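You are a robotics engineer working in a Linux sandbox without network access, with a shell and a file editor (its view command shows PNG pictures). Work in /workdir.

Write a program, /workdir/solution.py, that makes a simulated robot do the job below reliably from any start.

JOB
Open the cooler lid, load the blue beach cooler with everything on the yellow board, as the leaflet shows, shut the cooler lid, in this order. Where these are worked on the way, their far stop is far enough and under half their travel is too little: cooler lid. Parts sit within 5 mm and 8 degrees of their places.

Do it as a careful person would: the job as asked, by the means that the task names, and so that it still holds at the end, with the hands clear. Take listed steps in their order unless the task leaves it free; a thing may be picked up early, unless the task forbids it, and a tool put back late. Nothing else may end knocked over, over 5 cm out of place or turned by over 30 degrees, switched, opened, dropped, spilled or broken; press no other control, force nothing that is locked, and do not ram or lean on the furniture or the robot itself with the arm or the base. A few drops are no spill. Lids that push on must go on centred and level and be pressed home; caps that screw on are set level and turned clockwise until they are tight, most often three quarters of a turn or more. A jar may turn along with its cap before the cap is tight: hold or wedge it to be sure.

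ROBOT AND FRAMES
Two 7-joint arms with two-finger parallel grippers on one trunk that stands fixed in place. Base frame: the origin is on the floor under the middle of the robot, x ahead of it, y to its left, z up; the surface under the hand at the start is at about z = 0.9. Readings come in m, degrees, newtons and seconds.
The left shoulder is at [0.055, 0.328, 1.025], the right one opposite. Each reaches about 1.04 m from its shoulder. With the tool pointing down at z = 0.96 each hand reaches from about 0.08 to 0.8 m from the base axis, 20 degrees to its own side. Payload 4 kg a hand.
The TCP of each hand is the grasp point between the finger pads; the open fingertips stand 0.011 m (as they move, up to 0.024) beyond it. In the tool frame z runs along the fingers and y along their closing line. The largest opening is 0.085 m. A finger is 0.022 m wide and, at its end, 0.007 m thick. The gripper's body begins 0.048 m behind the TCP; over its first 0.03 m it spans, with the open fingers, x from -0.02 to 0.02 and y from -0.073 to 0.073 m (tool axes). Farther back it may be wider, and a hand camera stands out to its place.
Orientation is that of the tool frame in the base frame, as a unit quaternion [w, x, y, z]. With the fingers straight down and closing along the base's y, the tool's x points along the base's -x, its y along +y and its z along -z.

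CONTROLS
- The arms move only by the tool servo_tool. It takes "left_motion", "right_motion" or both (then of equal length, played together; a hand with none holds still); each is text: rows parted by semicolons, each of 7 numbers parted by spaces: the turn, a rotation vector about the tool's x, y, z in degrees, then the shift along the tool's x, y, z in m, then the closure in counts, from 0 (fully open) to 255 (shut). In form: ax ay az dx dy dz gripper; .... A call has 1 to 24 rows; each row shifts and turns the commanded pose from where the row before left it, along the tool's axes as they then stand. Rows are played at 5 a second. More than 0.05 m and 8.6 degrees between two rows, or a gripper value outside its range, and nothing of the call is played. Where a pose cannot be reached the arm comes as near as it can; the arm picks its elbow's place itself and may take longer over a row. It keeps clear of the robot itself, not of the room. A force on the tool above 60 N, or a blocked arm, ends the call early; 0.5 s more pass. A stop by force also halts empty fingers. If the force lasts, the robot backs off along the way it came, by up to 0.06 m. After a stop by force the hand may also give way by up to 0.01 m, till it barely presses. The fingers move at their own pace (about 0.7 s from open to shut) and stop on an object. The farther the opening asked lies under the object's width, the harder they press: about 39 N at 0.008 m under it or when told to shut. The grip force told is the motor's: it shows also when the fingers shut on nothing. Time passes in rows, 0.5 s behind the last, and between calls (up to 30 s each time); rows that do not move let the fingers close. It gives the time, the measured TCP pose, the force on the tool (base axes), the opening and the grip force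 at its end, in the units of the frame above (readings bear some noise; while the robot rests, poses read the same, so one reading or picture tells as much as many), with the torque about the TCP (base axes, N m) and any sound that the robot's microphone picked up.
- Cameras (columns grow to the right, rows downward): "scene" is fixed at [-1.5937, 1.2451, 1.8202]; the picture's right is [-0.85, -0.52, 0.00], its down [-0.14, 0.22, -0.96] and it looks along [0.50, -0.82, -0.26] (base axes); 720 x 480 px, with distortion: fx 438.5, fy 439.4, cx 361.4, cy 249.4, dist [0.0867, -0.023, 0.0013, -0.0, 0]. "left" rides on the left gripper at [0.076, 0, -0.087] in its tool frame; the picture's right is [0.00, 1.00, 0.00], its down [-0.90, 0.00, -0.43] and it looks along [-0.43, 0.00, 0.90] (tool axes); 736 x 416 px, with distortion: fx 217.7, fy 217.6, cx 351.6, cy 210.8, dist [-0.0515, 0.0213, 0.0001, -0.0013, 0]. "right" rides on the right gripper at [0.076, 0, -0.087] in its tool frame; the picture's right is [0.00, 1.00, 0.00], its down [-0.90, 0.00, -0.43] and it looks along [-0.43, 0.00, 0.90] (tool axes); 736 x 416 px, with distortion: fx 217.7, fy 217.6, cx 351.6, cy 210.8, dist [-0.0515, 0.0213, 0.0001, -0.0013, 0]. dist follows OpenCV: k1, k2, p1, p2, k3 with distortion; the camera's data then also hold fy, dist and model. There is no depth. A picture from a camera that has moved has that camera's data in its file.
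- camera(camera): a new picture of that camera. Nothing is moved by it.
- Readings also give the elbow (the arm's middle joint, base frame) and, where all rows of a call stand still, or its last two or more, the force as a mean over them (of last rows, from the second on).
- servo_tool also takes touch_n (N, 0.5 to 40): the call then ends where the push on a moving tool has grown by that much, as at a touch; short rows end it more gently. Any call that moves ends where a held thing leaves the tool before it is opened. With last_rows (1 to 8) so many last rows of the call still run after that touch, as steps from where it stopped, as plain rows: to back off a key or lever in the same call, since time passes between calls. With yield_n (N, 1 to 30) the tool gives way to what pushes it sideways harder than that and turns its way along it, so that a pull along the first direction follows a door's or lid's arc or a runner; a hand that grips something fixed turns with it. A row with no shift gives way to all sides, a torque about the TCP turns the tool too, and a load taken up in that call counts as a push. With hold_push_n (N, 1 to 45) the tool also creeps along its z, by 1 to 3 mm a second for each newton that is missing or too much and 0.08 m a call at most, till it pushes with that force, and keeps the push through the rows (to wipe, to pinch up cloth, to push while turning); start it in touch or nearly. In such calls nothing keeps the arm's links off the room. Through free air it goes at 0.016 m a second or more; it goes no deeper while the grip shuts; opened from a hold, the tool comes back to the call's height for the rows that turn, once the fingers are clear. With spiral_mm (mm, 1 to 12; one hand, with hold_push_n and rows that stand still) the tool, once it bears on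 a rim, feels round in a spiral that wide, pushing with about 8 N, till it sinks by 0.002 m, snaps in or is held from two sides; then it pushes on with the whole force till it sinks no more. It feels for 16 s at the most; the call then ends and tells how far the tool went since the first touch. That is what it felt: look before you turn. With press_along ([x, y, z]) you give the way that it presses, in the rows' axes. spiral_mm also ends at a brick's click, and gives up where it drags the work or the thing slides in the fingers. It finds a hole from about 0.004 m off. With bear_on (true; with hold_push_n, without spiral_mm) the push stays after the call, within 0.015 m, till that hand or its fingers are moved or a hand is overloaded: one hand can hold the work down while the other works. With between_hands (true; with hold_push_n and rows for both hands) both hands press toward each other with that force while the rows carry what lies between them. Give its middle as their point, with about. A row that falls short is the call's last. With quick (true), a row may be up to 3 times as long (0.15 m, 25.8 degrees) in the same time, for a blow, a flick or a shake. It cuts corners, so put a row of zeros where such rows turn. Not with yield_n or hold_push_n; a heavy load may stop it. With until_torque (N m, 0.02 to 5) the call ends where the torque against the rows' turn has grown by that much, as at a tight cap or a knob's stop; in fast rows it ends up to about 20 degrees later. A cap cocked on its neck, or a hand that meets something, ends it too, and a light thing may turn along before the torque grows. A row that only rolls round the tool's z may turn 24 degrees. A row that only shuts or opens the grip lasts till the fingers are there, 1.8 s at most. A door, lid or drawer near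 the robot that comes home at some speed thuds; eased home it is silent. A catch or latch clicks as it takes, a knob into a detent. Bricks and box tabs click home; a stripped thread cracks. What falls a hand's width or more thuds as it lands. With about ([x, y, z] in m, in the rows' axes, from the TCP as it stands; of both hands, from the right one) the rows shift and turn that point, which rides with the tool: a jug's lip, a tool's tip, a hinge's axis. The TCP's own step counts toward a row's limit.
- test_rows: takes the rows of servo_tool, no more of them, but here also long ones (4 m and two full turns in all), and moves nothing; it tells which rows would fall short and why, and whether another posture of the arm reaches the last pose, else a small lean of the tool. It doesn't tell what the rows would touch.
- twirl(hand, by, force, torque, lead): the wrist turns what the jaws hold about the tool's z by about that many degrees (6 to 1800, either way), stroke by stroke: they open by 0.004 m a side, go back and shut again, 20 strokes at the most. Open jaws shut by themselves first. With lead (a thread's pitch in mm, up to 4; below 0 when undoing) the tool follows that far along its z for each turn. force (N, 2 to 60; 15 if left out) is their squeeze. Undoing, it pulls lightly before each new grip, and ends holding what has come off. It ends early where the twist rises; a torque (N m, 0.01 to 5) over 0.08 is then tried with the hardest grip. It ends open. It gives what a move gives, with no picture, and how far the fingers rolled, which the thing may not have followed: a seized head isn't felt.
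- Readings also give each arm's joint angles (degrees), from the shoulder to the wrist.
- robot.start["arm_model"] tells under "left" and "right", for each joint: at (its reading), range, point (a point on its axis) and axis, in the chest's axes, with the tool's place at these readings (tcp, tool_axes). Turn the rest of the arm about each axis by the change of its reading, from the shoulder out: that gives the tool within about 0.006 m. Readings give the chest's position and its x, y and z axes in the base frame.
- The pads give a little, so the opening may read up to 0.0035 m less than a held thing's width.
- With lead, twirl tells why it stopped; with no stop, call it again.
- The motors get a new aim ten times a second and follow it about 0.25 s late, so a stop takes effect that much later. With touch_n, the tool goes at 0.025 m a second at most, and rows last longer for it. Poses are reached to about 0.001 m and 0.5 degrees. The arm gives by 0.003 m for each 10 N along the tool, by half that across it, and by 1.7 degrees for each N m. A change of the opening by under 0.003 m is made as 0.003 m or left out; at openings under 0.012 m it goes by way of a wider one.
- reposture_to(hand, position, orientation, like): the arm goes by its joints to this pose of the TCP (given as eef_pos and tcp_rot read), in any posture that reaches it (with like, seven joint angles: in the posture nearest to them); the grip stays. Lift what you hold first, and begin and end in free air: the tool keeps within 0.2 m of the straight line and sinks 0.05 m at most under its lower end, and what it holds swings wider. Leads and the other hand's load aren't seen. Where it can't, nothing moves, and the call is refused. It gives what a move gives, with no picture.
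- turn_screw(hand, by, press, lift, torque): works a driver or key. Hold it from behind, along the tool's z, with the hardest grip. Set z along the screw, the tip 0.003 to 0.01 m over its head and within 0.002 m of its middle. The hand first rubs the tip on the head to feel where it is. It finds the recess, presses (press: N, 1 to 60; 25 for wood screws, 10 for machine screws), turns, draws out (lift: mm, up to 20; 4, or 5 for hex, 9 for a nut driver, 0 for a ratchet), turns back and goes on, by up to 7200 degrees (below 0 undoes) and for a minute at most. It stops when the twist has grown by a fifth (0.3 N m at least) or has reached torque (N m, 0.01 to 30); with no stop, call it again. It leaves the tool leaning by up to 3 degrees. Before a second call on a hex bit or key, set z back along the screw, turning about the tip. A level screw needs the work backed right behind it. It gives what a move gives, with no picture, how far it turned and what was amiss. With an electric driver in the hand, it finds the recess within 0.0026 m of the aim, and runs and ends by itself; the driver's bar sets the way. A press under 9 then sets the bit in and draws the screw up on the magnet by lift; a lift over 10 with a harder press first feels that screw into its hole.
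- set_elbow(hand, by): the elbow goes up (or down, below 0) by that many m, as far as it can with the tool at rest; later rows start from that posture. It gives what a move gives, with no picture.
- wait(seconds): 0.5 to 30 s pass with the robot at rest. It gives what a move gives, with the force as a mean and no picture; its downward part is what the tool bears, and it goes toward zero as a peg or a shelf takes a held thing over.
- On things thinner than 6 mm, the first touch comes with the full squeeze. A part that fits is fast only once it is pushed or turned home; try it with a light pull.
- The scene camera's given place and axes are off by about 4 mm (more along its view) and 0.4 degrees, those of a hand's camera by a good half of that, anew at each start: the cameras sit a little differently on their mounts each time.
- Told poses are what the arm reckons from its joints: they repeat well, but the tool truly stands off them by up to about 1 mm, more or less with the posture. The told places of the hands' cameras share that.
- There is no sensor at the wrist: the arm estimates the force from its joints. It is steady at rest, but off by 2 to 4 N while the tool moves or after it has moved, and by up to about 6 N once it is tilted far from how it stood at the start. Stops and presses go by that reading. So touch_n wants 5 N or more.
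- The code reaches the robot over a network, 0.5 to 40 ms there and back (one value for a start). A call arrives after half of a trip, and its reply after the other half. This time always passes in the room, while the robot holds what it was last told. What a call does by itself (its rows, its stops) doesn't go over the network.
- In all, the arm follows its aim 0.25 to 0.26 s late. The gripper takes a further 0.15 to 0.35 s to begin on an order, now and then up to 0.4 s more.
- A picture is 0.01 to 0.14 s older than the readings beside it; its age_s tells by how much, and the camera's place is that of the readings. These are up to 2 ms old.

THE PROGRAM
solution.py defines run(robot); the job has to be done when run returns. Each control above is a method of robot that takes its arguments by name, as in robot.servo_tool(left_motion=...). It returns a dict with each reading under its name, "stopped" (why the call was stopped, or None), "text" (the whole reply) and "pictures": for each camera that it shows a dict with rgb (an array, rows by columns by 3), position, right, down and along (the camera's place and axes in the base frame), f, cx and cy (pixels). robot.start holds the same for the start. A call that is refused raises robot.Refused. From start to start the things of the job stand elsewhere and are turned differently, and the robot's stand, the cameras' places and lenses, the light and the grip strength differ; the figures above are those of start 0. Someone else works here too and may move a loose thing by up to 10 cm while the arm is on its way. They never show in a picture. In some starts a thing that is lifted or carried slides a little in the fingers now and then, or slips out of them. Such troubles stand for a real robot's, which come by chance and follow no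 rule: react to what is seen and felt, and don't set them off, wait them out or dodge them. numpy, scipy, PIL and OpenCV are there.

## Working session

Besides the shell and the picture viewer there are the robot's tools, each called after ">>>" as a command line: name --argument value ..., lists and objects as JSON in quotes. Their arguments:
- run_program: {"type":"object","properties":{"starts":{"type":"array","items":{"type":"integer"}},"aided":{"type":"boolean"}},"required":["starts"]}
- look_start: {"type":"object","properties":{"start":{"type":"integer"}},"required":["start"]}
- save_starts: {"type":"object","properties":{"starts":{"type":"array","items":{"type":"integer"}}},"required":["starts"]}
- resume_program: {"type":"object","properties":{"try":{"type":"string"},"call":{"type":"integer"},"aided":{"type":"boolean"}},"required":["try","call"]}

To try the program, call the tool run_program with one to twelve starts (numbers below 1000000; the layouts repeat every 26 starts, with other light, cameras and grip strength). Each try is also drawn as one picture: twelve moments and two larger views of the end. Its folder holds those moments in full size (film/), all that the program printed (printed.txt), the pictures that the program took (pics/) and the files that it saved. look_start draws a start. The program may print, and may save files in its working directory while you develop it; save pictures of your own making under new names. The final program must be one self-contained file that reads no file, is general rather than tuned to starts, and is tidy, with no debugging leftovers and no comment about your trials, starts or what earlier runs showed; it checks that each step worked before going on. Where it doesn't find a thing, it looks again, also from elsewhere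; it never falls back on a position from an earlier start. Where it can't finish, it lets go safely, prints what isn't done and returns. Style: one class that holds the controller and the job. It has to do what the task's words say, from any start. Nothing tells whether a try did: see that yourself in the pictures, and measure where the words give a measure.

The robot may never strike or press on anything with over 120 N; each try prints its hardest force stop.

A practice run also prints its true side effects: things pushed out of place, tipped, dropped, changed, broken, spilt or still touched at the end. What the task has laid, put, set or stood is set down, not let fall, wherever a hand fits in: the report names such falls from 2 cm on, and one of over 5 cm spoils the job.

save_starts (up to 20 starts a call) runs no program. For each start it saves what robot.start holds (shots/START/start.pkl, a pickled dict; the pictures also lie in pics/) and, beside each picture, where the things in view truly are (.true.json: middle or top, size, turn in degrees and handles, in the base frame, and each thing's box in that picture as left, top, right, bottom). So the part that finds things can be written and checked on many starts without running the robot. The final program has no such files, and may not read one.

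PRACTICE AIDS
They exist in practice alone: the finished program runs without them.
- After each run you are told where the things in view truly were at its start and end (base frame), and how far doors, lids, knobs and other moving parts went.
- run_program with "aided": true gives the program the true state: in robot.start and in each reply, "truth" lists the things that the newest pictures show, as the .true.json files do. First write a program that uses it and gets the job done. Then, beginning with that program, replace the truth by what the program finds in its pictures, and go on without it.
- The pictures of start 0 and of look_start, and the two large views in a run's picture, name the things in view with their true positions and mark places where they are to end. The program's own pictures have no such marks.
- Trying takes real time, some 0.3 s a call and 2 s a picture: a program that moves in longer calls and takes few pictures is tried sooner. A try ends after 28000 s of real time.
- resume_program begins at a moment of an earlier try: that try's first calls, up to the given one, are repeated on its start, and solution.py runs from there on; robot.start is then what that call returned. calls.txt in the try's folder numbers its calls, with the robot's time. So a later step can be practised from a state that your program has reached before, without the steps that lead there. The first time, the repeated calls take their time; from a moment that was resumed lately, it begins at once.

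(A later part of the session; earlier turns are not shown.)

```bash
cd /workdir && ls && wc -l src/*.py && cat src/job.py
```

```text
build.py
dev
dev2
dev3
pics
runs
shots
solution.py
src
src_old
start0
tools_m.py
v
  222 src/eye.py
  133 src/find.py
   79 src/geo.py
  592 src/job.py
  119 src/shapes.py
 1145 total


SIDE = {"left": 1, "right": -1}
SAFE = RIM + 0.075
PINCH = 0.016


class Trouble(Exception):
    """A step went wrong; the hand backs off and the step is tried anew."""


class CoolerJob:
    def __init__(self, robot):
        self.robot, self.state = robot, robot.start
        self.mounts = {hand: camera_mount(robot.start["pictures"][hand]) for hand in SIDE}
        self.hand, self.width = "right", OPENING
        self.cooler = self.board = self.overview = self.way_back = None
        self.nest = shift(z=FLOOR)
        self.loaded, self.latched, self.failures = [], False, 0

    # ---- Controller: one hand works at a time, the other waits aside.

    def reading(self, name):
        return self.state[f"{self.hand}_{name}"]

    def tcp(self):
        w, x, y, z = self.reading("tcp_rot")
        pose = shift(*self.reading("eef_pos"))
        pose[:3, :3] = Rotation.from_quat([x, y, z, w]).as_matrix()
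        return pose

    def play(self, poses, step=0.04, **options):
        """Runs straight from pose to pose; tells whether the way was gone to its end."""
        closure = int(np.clip(round(255 * (1 - self.width / OPENING)), 0, 255))
        rows, here = [], self.tcp()
        for pose in poses:
            distance, angle = gap(here, pose)
            count = int(max(1, np.ceil(distance / step), np.ceil(angle / min(7.5, 250 * step))))
            change = offset(inv(here) @ pose) / count
            for done in range(count):
                row = np.r_[np.degrees(change[3:]), Rotation.from_rotvec(-done * change[3:]).apply(change[:3])]
                rows.append(" ".join(f"{value:.5f}" for value in row) + f" {closure}")
            here = pose
        for first in range(0, len(rows), 24):
            self.state = self.robot.servo_tool(**{f"{self.hand}_motion": "; ".join(rows[first:first + 24])}, **options)
            if "left the tool" in self.state["text"] and self.way_back:
                raise Trouble("the part slipped out of the fingers")
            if self.state["stopped"] or "out of reach" in self.state["text"]:
                return False
        return True

    def move(self, *poses, step=0.04):
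        done = self.play(poses, step)
        distance, angle = gap(self.tcp(), poses[-1])
        if not done or distance > 0.006 or angle > 3:
            raise Trouble(f"the {self.hand} hand did not get where it was sent")

    def feel(self, pose, force=6, step=0.005):
        """Creeps to a pose until something is touched twice; gives the distance that is left."""
        for _ in range(2):
            if self.play([pose], step, touch_n=force):
                break
        return gap(self.tcp(), pose)[0]

    def grip(self, width):
        self.width = width
        self.play([self.tcp()])
        return self.reading("gripper_width")

    def look(self):
        self.state = self.robot.camera(camera=self.hand)
        picture, opening = self.state["pictures"][self.hand], self.reading("gripper_width")
        if self.mounts[self.hand][1] < 0.8 and opening > 0.084:
            self.mounts[self.hand] = max(self.mounts[self.hand], camera_mount(picture), key=lambda item: item[1])
        return View(picture, self.mounts[self.hand][0], opening)

    def wrist(self, pose, hand=None):
        """Where the wrist stands from the shoulder."""
        return pose[:3, 3] - 0.309 * pose[:3, 2] - [0.06, 0.33 * SIDE[hand or self.hand], 1.025]

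    def stretch(self, pose, hand=None):
        return np.linalg.norm(self.wrist(pose, hand))

    def azimuth(self, pose):
        x, y, _ = self.wrist(pose)
        return np.degrees(np.arctan2(y, x))

    def roll(self, pose):
        """Roughly the last joint's angle."""
        return wrap(np.degrees(np.arctan2(pose[0, 1], -pose[1, 1])) - self.azimuth(pose))

    def eased(self, pose, about=None):
        """The pose, leaned about a point as little as brings it into reach."""
        pivot = shift(*(pose if about is None else about)[:3, 3])
        leaned = [pivot @ turn("y", -lean) @ inv(pivot) @ pose for lean in range(35)]
        return next((pose for pose in leaned if self.stretch(pose) < 0.715), leaned[-1])

    def reposture(self, pose):
        x, y, z, w = Rotation.from_matrix(pose[:3, :3]).as_quat()
        like = [-self.azimuth(pose), 0, 0, 85, 0, 70, self.roll(pose)]
        self.state = self.robot.reposture_to(hand=self.hand, position=pose[:3, 3].tolist(), orientation=[w, x, y, z], like=like)

    def way_round(self, here, pose):
        """A straight way on which the wrist turns in the direction that its last joint allows."""
        twist = self.roll(pose) - self.roll(here)
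        shares = (0.25, 0.5, 0.75) if abs(twist) > 90 else ()
        return [blend(here @ turn("z", -twist * k), pose @ turn("z", twist * (1 - k)), k) for k in shares] + [pose]

    def swing(self, pose):
        self.move(*self.way_round(self.tcp(), pose))

    def travel(self, pose, height=SAFE):
        start, end = (self.eased(at_height(p, max(p[2, 3], height))) for p in (self.tcp(), pose))
        self.move(start, *self.way_round(start, end), pose)

    def unwind(self, pose):
        """Takes the empty hand high over the board and from there to a pose, in a plain posture."""
        self.width = OPENING
        self.travel(shift(0.35, np.clip(pose[1, 3], -0.34, 0.34), 1.27) @ shift(*-self.tcp()[:3, 3]) @ self.tcp())
        self.reposture(pose)

    def park(self):
        self.unwind(shift(0.30, 0.52 * SIDE[self.hand], 1.30) @ tool(30 * SIDE[self.hand], 20))

    def approach(self, hand, pose):
        """Brings this hand, empty and open, to a pose."""
        if hand != self.hand:
            self.park()
            self.hand = hand
        self.width = OPENING
        joints = np.abs(self.reading("joint angles"))
        if max(joints[0], joints[2]) > 70 or joints[6] > 100:
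            self.unwind(shift(0.36, 0.28 * SIDE[hand], 1.26) @ tool(0, 20))
        self.travel(pose)

    def viewpoint(self, target, distance, attitude, up=12):
        """The tool's pose at which its camera sees the target from that far, clear of the fingers."""
        sight = place(attitude @ turn("y", -up), [0, 0, distance]) + place(attitude, CAMERA[:3, 3])
        return shift(*(target - sight)) @ attitude

    def take(self, pose, width, *lift):
        """Creeps to a grasp, shuts the fingers on something of that width and lifts it along the given shifts."""
        if self.feel(pose) > 0.005:
            raise Trouble("the fingers met something on their way")
        opening = self.width
        if abs(self.grip(0.0) - width) > 0.004:
            self.grip(opening)
            raise Trouble("the fingers did not close on the part")
        grasp = self.tcp()
        self.way_back = opening, [change @ grasp for change in reversed(lift)], grasp
        self.move(*(change @ grasp for change in lift), step=0.01)
        return grasp

    def release(self, width):
        self.way_back = None
        self.grip(width)

    def back_off(self):
        """Puts back what the hand still holds and takes it up to where it is clear of everything."""
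        way_back, self.way_back, self.overview = self.way_back, None, None
        if way_back and self.grip(0.0) > 0.003:
            opening, above, grasp = way_back
            with suppress(Trouble):
                self.travel(above[0], SAFE + 0.13)
                self.move(*above, step=0.01)
                self.feel(grasp)
            self.grip(opening)
        here = self.tcp()
        self.play([self.eased(at_height(here, here[2, 3] + 0.04)), self.eased(at_height(here, max(here[2, 3] + 0.04, SAFE)))], 0.02)
        self.grip(OPENING)

    # ---- The lid

    def see_cooler(self, view, shut=False, others=()):
        """Brings the cooler's pose up to date; tells whether it was found."""
        for reach in (0.012, 0.12):
            pose, support = find_cooler(view, self.cooler, shut, reach, reach, others)
            if support > (0.55 if shut else 0.7):
                self.cooler = pose
                return True
        return False

    def search_cooler(self):
        for x, y, pitch in ((0.36, -0.2, 45), (0.4, -0.05, 40), (0.4, -0.4, 40)):
            self.approach("right", shift(x, y, 1.27) @ tool(0, pitch))
            pose, support = find_cooler(self.look(), shift(0.65, y + 0.05), True, 0.2, 0.36)
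            if support > 0.52:
                return pose
        raise Trouble("the cooler was not found")

    def lid_angle(self):
        if self.cooler is None:
            self.cooler = self.search_cooler()
        self.approach("right", self.cooler @ shift(-0.2, 0.02 * self.failures, RIM + 0.14) @ tool(0, 62))
        view = self.look()
        if not (self.see_cooler(view) or self.see_cooler(view, shut=True)):
            raise Trouble("the cooler was not found")
        return find_lid(view, self.cooler)

    def lid_hold(self, angle):
        """The tool's pose with the lid's tab between the fingers."""
        tab = HINGE @ turn("y", angle) @ shift(np.interp(angle, [45, 80], [-0.2245, -0.223]), 0, 0.013)
        return self.cooler @ shift(*tab[:3, 3]) @ tool(0, np.interp(angle, [0, 45, 85, 108], [52, 66, 66, 56])) @ shift(z=-0.0076)

    def take_lid(self):
        angle = self.lid_angle()
        angle = 0 if angle < 5 else 108 if angle > 100 else angle
        self.move(self.lid_hold(angle) @ shift(z=-0.05))
        if angle == 0 and not self.see_cooler(self.look(), shut=True):
            raise Trouble("the lid's tab was not found")
        self.move(self.lid_hold(angle) @ shift(z=-0.03))
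        if self.feel(self.lid_hold(angle)) > 0.005:
            raise Trouble("the fingers met the lid")
        self.grip(0.0779)
        if self.reading("finger_force") < 5:
            raise Trouble("the fingers did not close on the lid's tab")
        return angle

    def leave_lid(self):
        self.grip(OPENING)
        self.move(self.tcp() @ shift(z=-0.06), step=0.02)

    def open_lid(self):
        angle = self.take_lid()
        self.play([self.lid_hold(between) for between in np.r_[np.arange(angle + 3, 106, 3), 106]])
        self.leave_lid()

    def shut_lid(self):
        angle = self.take_lid()
        if self.play([self.lid_hold(between) for between in np.arange(angle - 3, 8, -3)]):
            for between in range(min(7, int(angle)), -5, -1):
                self.play([self.lid_hold(between)])
                pressed = self.reading("force")[2] > 30
                self.latched = "click" in self.state["text"] or (pressed and self.tcp()[2, 3] < self.lid_hold(0)[2, 3] + 0.002)
                if self.latched or pressed:
                    break
        self.leave_lid()

    # ---- The insert, the stones and the packs

    def survey(self, aside=0.0):
        middle = self.cooler @ shift(-0.27, 0.07) if self.board is None else self.board
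        pose = middle @ shift(-0.05, aside, 1.22) @ tool(0, 22)
        self.approach("left" if pose[1, 3] > 0.06 else "right", pose)
        self.overview = self.look()
        if self.board is None:
            board, support = find_board(self.overview, middle)
            self.board = board if support > 0.42 else None

    def locate(self, name):
        """Where a part stands: by the last overview or else by new ones, in its holder or anywhere on the board."""
        part = PARTS[name]
        for aside in (0.0, -0.15, 0.15):
            if aside or self.overview is None:
                self.survey(aside)
            if self.board is None:
                continue
            top = self.board @ shift(z=BOARD)
            patches = [(top @ shift(y=y), 0.02, 0.006, (0,), 0.001) for y in part.holders]
            patches += [(top @ shift(y=aside), 0.1, 0.14 if name == "insert" else 0.3, range(-90, 90, 4), 0.003, 6)]
            for patch in patches:
                pose = find_standing(self.overview, part, self.board, *patch)
                if pose is not None:
                    return pose
        raise Trouble(f"the {name} was not found")

    def see_standing(self, name, near):
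        upright = shift(*near[:3, 3]) @ turn("z", heading(near))
        pose = find_standing(self.look(), PARTS[name], self.board, upright, 0.012, 0.008, (-2, 0, 2), 0.001)
        if pose is None:
            raise Trouble(f"the {name} is no longer where it was")
        return pose

    def pick(self, name, opening):
        """Lifts a standing part above the cooler's rim; gives its pose in the tool's frame."""
        part, pose = PARTS[name], self.locate(name)
        hand = "right"
        if "pack" in name:
            ends = shift(z=0.12) @ pose @ part.hold, shift(z=0.04) @ self.seat(name) @ part.hold
            hand = min(SIDE, key=lambda side: max(self.stretch(end, side) for end in ends) + 0.03 * (side != self.hand))
        azimuth = np.degrees(np.arctan2(pose[1, 3] - 0.33 * SIDE[hand], 0.6))
        if name == "insert" and abs(wrap(heading(pose) - azimuth)) > 90:
            pose = pose @ turn("z", 180)
        self.approach(hand, self.viewpoint(place(pose, [0, 0, 0.06]), 0.27, turn("x", 0.4 * azimuth) @ tool(0, 20)))
        pose = self.see_standing(name, pose)
        self.swing(shift(z=0.06) @ pose @ part.hold)
        pose = self.see_standing(name, pose)
        self.width = opening
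        self.move(shift(z=0.035) @ pose @ part.hold)
        lift = [shift(z=0.045)]
        if name == "insert":
            far = place(pose, np.c_[rounded(0.0835, 0.1232, 0.0135), np.zeros(20)])[:, 0].max()
            clear_of_handle = min(0, self.cooler[0, 3] - 0.157 - far)
            lift = [shift(z=0.012), shift(clear_of_handle, 0, 0.012), shift(clear_of_handle, 0, 0.057)]
        held = inv(self.take(pose @ part.hold, part.width, *lift)) @ pose
        here = self.tcp()
        aside = here[1, 3] - self.cooler[1, 3]
        return held, [shift(z=0.075) @ here, shift(0, np.clip(aside, -0.25, 0.25) - aside, 0.13) @ here]

    def seat(self, name):
        return self.cooler @ (shift(z=FLOOR) if name == "insert" else self.nest) @ PARTS[name].seat

    def contents(self):
        inside = [(PARTS[name].shape, self.cooler @ self.nest @ PARTS[name].seat) for name in self.loaded]
        return [(OPEN_COOLER, self.cooler), *inside]

    def posed(self, pose, held):
        """The tool's pose that brings the held part to this pose, leaned if that is out of reach."""
        return self.eased(pose @ inv(held), pose)

    def aim(self, name, held):
        """Measures anew where the cooler stands and how the part sits in the fingers."""
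        view, part = self.look(), PARTS[name]
        pose, support = find_held(view, part, view.tool @ held)
        if support < 0.5:
            raise Trouble(f"the {name} does not sit in the fingers as it was taken")
        if not self.see_cooler(view, others=[(part.shape, pose)]):
< truncated lines 338-339 >
...      return inv(view.tool) @ pose

    def lower(self, seat, held, over, inside, home):
        """Feels a part into its opening, a little aside if it strikes the edge, and on down. Heights are over the seat."""
        for x, y in ((0, 0), (2.5, 0), (-2.5, 0), (0, 2.5), (0, -2.5), (5, 0), (-5, 0)):
            aside = shift(x / 1000, y / 1000)
            self.move(self.posed(aside @ seat @ shift(z=over), held), step=0.02)
            if self.feel(self.posed(aside @ seat @ shift(z=inside), held), step=0.003) < 0.006:
                return self.feel(aside @ seat @ shift(z=home) @ inv(held), force=7)
            self.move(self.posed(aside @ seat @ shift(z=over), held), step=0.02)
        raise Trouble("the part does not go into its place")

    def load_insert(self, name):
        held, way = self.pick(name, 0.04)
        rim = RIM - FLOOR
        self.move(*way, self.seat(name) @ shift(z=rim + 0.025) @ inv(held), step=0.03)
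        held = self.aim(name, held)
        if self.lower(self.seat(name), held, rim + 0.008, rim - 0.02, -0.002) > 0.012:
            raise Trouble("the insert sticks")
        self.release(0.04)
        self.move(shift(z=0.06) @ self.tcp(), step=0.03)

    def load_stone(self, name):
        held, way = self.pick(name, 0.055)
        inward = -np.sign(PARTS[name].seat[1, 3])
        self.move(*way, self.posed(self.seat(name) @ shift(0, 0.02 * inward, 0.16), held), step=0.03)
        held = self.aim(name, held)
        way = [self.seat(name) @ shift(0, y * inward, z) for y, z in ((0.015, 0.13), (0.008, 0.1), (0.004, 0.07))]
        self.move(*(self.posed(pose, held) for pose in way), step=0.02)
        if self.lower(self.seat(name), held, 0.047, 0.02, -0.0015) > 0.014:
            raise Trouble("the stone sticks")
        self.release(0.05)
        here = self.tcp()
        self.move(self.eased(shift(0, 0.008 * inward, 0.04) @ here), self.eased(shift(-0.06, 0.058 * inward, 0.1) @ here), step=0.02)

    def load_pack(self, name):
        held, way = self.pick(name, 0.055)
        outward = np.sign(PARTS[name].seat[1, 3])
        lean = shift(0, 0.001 * outward)
        if abs(PARTS[name].seat[1, 3]) > 0.05:
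            lean = lean @ shift(z=0.0014) @ turn("x", 6 * outward)
        self.move(*way, self.posed(shift(z=0.16) @ self.seat(name) @ lean, held), step=0.03)
        held = self.aim(name, held)
        seat = self.seat(name) @ lean
        self.move(*(self.posed(shift(z=z) @ seat, held) for z in (0.12, 0.08)), step=0.02)
        if self.lower(seat, held, 0.047, 0.02, -0.0015) > 0.014:
            raise Trouble("the pack sticks")
        self.release(0.03)
        self.move(self.eased(self.tcp() @ inv(seat @ inv(held)) @ seat @ shift(z=0.035) @ inv(held)), step=0.01)
        self.move(self.eased(shift(-0.03, 0, 0.04) @ self.tcp()))

    def is_loaded(self, name):
        """Looks into the cooler: does the part sit in its place?"""
        self.width = OPENING
        self.travel(self.eased(self.cooler @ shift(-0.065, 0, RIM + 0.11) @ tool(0, 25), self.cooler @ shift(z=RIM)))
        view, part = self.look(), PARTS[name]
        if not self.see_cooler(view):
            raise Trouble("the cooler was not found")
        others = self.contents()[:1] + self.contents()[2:]
        if name != "insert":
            others.append((part.shape, self.seat(name)))
        guess = at_height(self.cooler @ self.nest, self.cooler[2, 3] + FLOOR)
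        pose, support = seek(view, PARTS["insert"].shape, guess, 0.003, 0.003, (0,), 0.001, (1.5, 1.5, 0.4, 0, 0, 0.7), others)[0]
        if support > 0.55:
            self.nest = inv(self.cooler) @ pose
        if name == "insert":
            return support > 0.6
        leans = (0,) if part.head else (-6, -3, 0, 3, 6)
        poses = [self.seat(name) @ turn("x", lean) for lean in leans]
        guess = search([view], part.shape, poses, lattice(0.003, 0.003, 0, 0.001), self.contents(), pitch=3)[0][1]
        pose, support = fit([view], part.shape, guess, (1, 1, 1, 2, 1, 1), self.contents())
        return support > (0.59 if "stone" in name else 0.5) and shade(view, part, pose) > 0.7

    # ---- The pins: each is pinched by its stem, laid out in the board's middle and taken there by its head.

    def lying(self, name, x, y, stem):
        height = 0.0165 if name == "thermometer" else 0.0065
        return self.board @ shift(x, y, BOARD + height) @ turn("z", stem + 180) @ turn("y", 90)

    def pin_hand(self, point):
        return "left" if point[1] > self.board[1, 3] + 0.15 else "right"

    def locate_pin(self, name, near):
        """Looks over the board and the counter round it, from the place along the board where it is likeliest on."""
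        lookouts = [(y, lean) for y in (-0.32, 0.0, 0.32) for lean in (0, 1)]
        best, merit = None, 0.0
        for y, lean in sorted(lookouts, key=lambda item: (abs(item[0] - near), item[1] != self.failures % 2)):
            target = place(self.board, [0, y, BOARD])
            hand = self.pin_hand(target)
            self.approach(hand, self.viewpoint(target, 0.37, turn("x", -22 * lean * np.sign(y - 0.1)) @ tool(0, 15), up=16))
            view = self.look()
            for score, guess in spot_pins(view, name, self.board, (-0.17, 0.24), (y - 0.3, y + 0.3))[:3]:
                if not SHUT_COOLER.covers(place(inv(self.cooler), view.pose[:3, 3]), place(inv(self.cooler) @ guess, [[0, 0, 0]]))[0]:
                    pose, support = fit_pin([view], name, self.board, guess)
                    if 2 * score + support > merit:
                        best, merit = pose, 2 * score + support
            if merit > 1.9:
                break
        if merit < 1.45:
            raise Trouble(f"the {name} was not found")
        return best

    def see_pin(self, name, near, earlier=None):
        """The pin's pose by a new picture, alone or together with an earlier one."""
        view = self.look()
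        if earlier is None:
            spots = spot_pins(view, name, shift(*near[:2, 3]), (-0.09, 0.09), (-0.09, 0.09))
            guesses = [near] + [guess for _, guess in spots[:1]]
            pose, support = max((fit_pin([view], name, self.board, guess) for guess in guesses), key=lambda item: item[1])
        else:
            pose, support = fit_pin([earlier, view], name, self.board, near)
            support = min(support, fit([view], PARTS[name].shape, pose, (1, 1, 1, 1, 1, 1))[1])
        if support < 0.43:
            raise Trouble(f"the {name} is no longer where it was")
        return pose, view

    def clearance(self, pose, opening):
        """Least distances of the gripper from the surfaces below and from what stands on them."""
        tip, half = fingertip(opening), opening / 2
        outline = [(0.011, half, tip), (0.011, half + 0.007, tip), (0.011, half + 0.013, tip - 0.006),
                   (0.014, half + 0.014, tip - 0.04), (0.014, half + 0.031, tip - 0.047), (0.018, 0.066, -0.075),
                   (0.038, 0.03, -0.105), (0.045, 0.045, -0.25)]
        line = np.concatenate([np.linspace(a, b, 5) for a, b in zip(outline, outline[1:])])
        points = [line * [sx, sy, 1] for sx in (-1, 0, 1) for sy in (-1, 1)]
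        points.append([[x, y, z] for x, z in ((0.088, -0.087), (0.1, -0.11), (-0.053, -0.087)) for y in (-0.02, 0.02)])
        points = place(pose, np.concatenate(points))
        x, y, z = place(inv(self.board), points).T
        floor = np.minimum(z - COUNTER, np.max([abs(x) - 0.107, abs(y) - 0.462, z - BOARD], 0))
        things = [np.max([abs(x) - 0.05, abs(abs(y) - 0.26) - 0.094, z - BOARD - 0.032], 0),
                  np.maximum(np.hypot(x, abs(y) - 0.41) - 0.009, z - BOARD - 0.032),
                  np.maximum(y + 0.464, 0.87 * (0.55 * (z - BOARD) - 0.12 - x))]
        if not self.loaded:
            things += [np.maximum(abs(abs(y) - middle) - 0.013, np.hypot(x, z - BOARD - 0.0485) - radius)
                       for middle, radius in ((0.335, 0.0575), (0.255, 0.0575), (0.18, 0.07))]
        x, y, z = place(inv(self.cooler), points).T
        things += [np.max([abs(x) - 0.106, abs(y) - 0.146, z - RIM], 0), np.max([abs(x + 0.07) - 0.075, abs(y) - 0.16, abs(z - 1.0) - 0.03], 0)]
        return floor.min(), np.min(things)

    def pinch(self, name, pose, rest):
        """The best way to pinch a pin's stem and lay it down at rest: the tool's poses there and here."""
        def strain(grasp):
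            floor, things = self.clearance(grasp, PINCH)
            return (400 * max(0, 0.0012 - floor) + 100 * max(0, 0.008 - things) + max(0, abs(self.roll(grasp)) - 140) / 40
                    + 10 * max(0, 0.36 - self.stretch(grasp)) + 30 * max(0, self.stretch(grasp) - 0.7) + max(0, grasp[2, 2] + 0.65) * 3)

        options = []
        for along, pitch, spin, depth in product((0.02, 0.014, 0.028, 0.036), (90, 75, 105, 62, 118, 135), (0, 180), (0.008, 0.006, 0.004, 0.0025)):
            hold = shift(z=-along) @ tool(0, pitch, spin) @ shift(z=depth - fingertip(0.006))
            options.append((strain(rest @ hold) - 30 * depth + abs(pitch - 90) / 300 + 8 * abs(along - 0.02), hold))
        best = (np.inf, None, None)
        upward = np.degrees(np.arctan2(-pose[2, 1], -pose[2, 0]))
        rolls = range(0, 360, 15) if abs(pose[2, 2]) > 0.8 else upward + np.arange(-36, 37, 12)
        for cost, hold in sorted(options, key=lambda option: option[0]):
            if cost > best[0]:
                break
            for roll in rolls:
                askew = wrap(roll, 180) if name == "marker" else 0
                grasp = pose @ turn("z", roll) @ hold
                total = cost + strain(grasp) + (1 + grasp[2, 2]) / 3 + abs(askew) / 100 + max(0, abs(askew) - 58)
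                if total < best[0]:
                    best = total, grasp, rest @ hold
        if best[0] > 2.5:
            raise Trouble(f"the {name} lies where the fingers cannot get at it")
        return best[1:]

    def lay_out(self, name, pose, rest):
        """Pinches a pin by its stem and lays it down again as given."""
        hand = self.pin_hand(pose[:3, 3])
        self.approach(hand, self.viewpoint(pose[:3, 3], 0.28, turn("x", 20 * SIDE[hand] * np.sign(0.12 - abs(pose[1, 3] - self.board[1, 3]) + 0.0)) @ tool(0, 15)))
        pose, view = self.see_pin(name, pose)
        self.width = PINCH
        grasp, _ = self.pinch(name, pose, rest)
        self.swing(grasp @ shift(z=-0.165))
        self.move(grasp @ shift(z=-0.085))
        pose, _ = self.see_pin(name, pose, view)
        grasp, down = self.pinch(name, pose, rest)
        self.swing(grasp @ shift(z=-0.05))
        self.move(grasp @ shift(z=-0.03))
        out = shift(*(-0.04 * grasp[:3, 2]))
        self.take(grasp, 0.006, out)
        height = BOARD + (0.07 if self.loaded else 0.15)
        start = at_height(out @ out @ grasp, height + 0.02)
        self.move(start, *self.way_round(start, at_height(down, height + 0.02)), shift(z=0.03) @ down)
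        self.feel(down, step=0.003)
        self.release(0.03)
        self.move(shift(z=0.04) @ down, step=0.02)
        self.move(shift(z=0.14) @ down)

    def secure_thermometer(self):
        """Lays the thermometer safely if it could roll off the board's front edge."""
        name = "thermometer"
        self.locate("insert")
        pose = self.locate_pin(name, -0.32)
        on_board = inv(self.board) @ pose
        x, _, z = place(on_board, [0, 0, 0.007])
        if z > BOARD + 0.011 and x + 0.105 < 0.018 * abs(on_board[1, 2]):
            self.lay_out(name, pose, self.lying(name, -0.082, -0.295, 180))

    def load_pin(self, name):
        part, rest = PARTS[name], self.lying(name, 0, 0.085, 98)

        def at_rest(pose):
            return gap(pose, rest)[0] < 0.03 and pose[:3, 2] @ rest[:3, 2] > 0.94 and pose[:3, 0] @ rest[:3, 0] > 0.9

        pose = self.locate_pin(name, self.likely.get(name, -0.32 if name == "thermometer" else 0.32))
        self.likely[name] = place(inv(self.board), pose[:3, 3])[1]
        if not at_rest(pose):
            self.lay_out(name, pose, rest)
            self.likely[name] = 0.0
        self.approach("right", self.viewpoint(rest[:3, 3], 0.25, tool(90, 35)))
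        pose, view = self.see_pin(name, rest)
        if not at_rest(pose):
            raise Trouble(f"the {name} did not stay where it was laid")
        grasp = pose @ part.hold @ shift(z=-0.02)
        self.move(shift(z=0.08) @ grasp, shift(z=0.025) @ grasp)
        pose, _ = self.see_pin(name, pose, view)
        self.width = part.width + 0.016
        self.move(shift(z=0.02) @ pose @ part.hold)
        held = inv(self.take(pose @ part.hold, part.width, shift(z=0.03))) @ pose
        held[1, 3] = 0
        beside = self.cooler @ shift(-0.17, 0, RIM + 0.1) @ tool(0, 24, 180)
        self.move(shift(z=0.19) @ self.tcp(), beside, self.seat(name) @ shift(z=0.122) @ inv(held))
        held = self.aim(name, held)
        if self.lower(self.seat(name), held, 0.048, 0.028, 0.01) > 0.012:
            raise Trouble(f"the {name} sticks in its tube")
        self.release(part.width + 0.005)
        here = self.tcp()
        self.move(shift(z=0.04) @ here, step=0.01)
        self.move(shift(-0.03, 0, 0.1) @ here, self.cooler @ shift(-0.15, 0, RIM + 0.13) @ tool(90, 0))

    # ---- The job

    def insist(self, what, action, done, tries):
        """Repeats a step until it is seen to have worked."""
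        for self.failures in range(tries):
            try:
                if self.failures and done():
                    return True
                action()
                if done():
                    return True
                print(f"{what}: not seen to have worked")
            except (Trouble, self.robot.Refused) as trouble:
                print(f"{what}: {trouble}")
                self.back_off()
        return False

    def work(self):
        """Does the steps in their order; gives those that are not done."""
        self.likely = {}
        self.hand = "left"
        self.park()
        self.hand = "right"
        if not self.insist("open the lid", self.open_lid, lambda: self.lid_angle() > 98, 4):
            return ["open the lid", *PARTS, "shut the lid"]
        self.insist("secure the thermometer", self.secure_thermometer, lambda: True, 1)
        for name, part in PARTS.items():
            load = self.load_pin if part.head else getattr(self, "load_" + name.split()[-1])
            if not self.insist(name, lambda: load(name), lambda: self.is_loaded(name), 9 if part.head else 6):
                return [*list(PARTS)[len(self.loaded):], "shut the lid"]
            self.loaded.append(name)
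        if not self.insist("shut the lid", self.shut_lid, lambda: self.latched and self.lid_angle() < 5, 4):
            return ["shut the lid"]
        return []

    def run(self):
        undone = self.work()
        with suppress(Trouble, self.robot.Refused):
            self.park()
        print("Not done: " + ", ".join(undone) if undone else "The cooler is loaded and shut.")


def run(robot):
    CoolerJob(robot).run()
```

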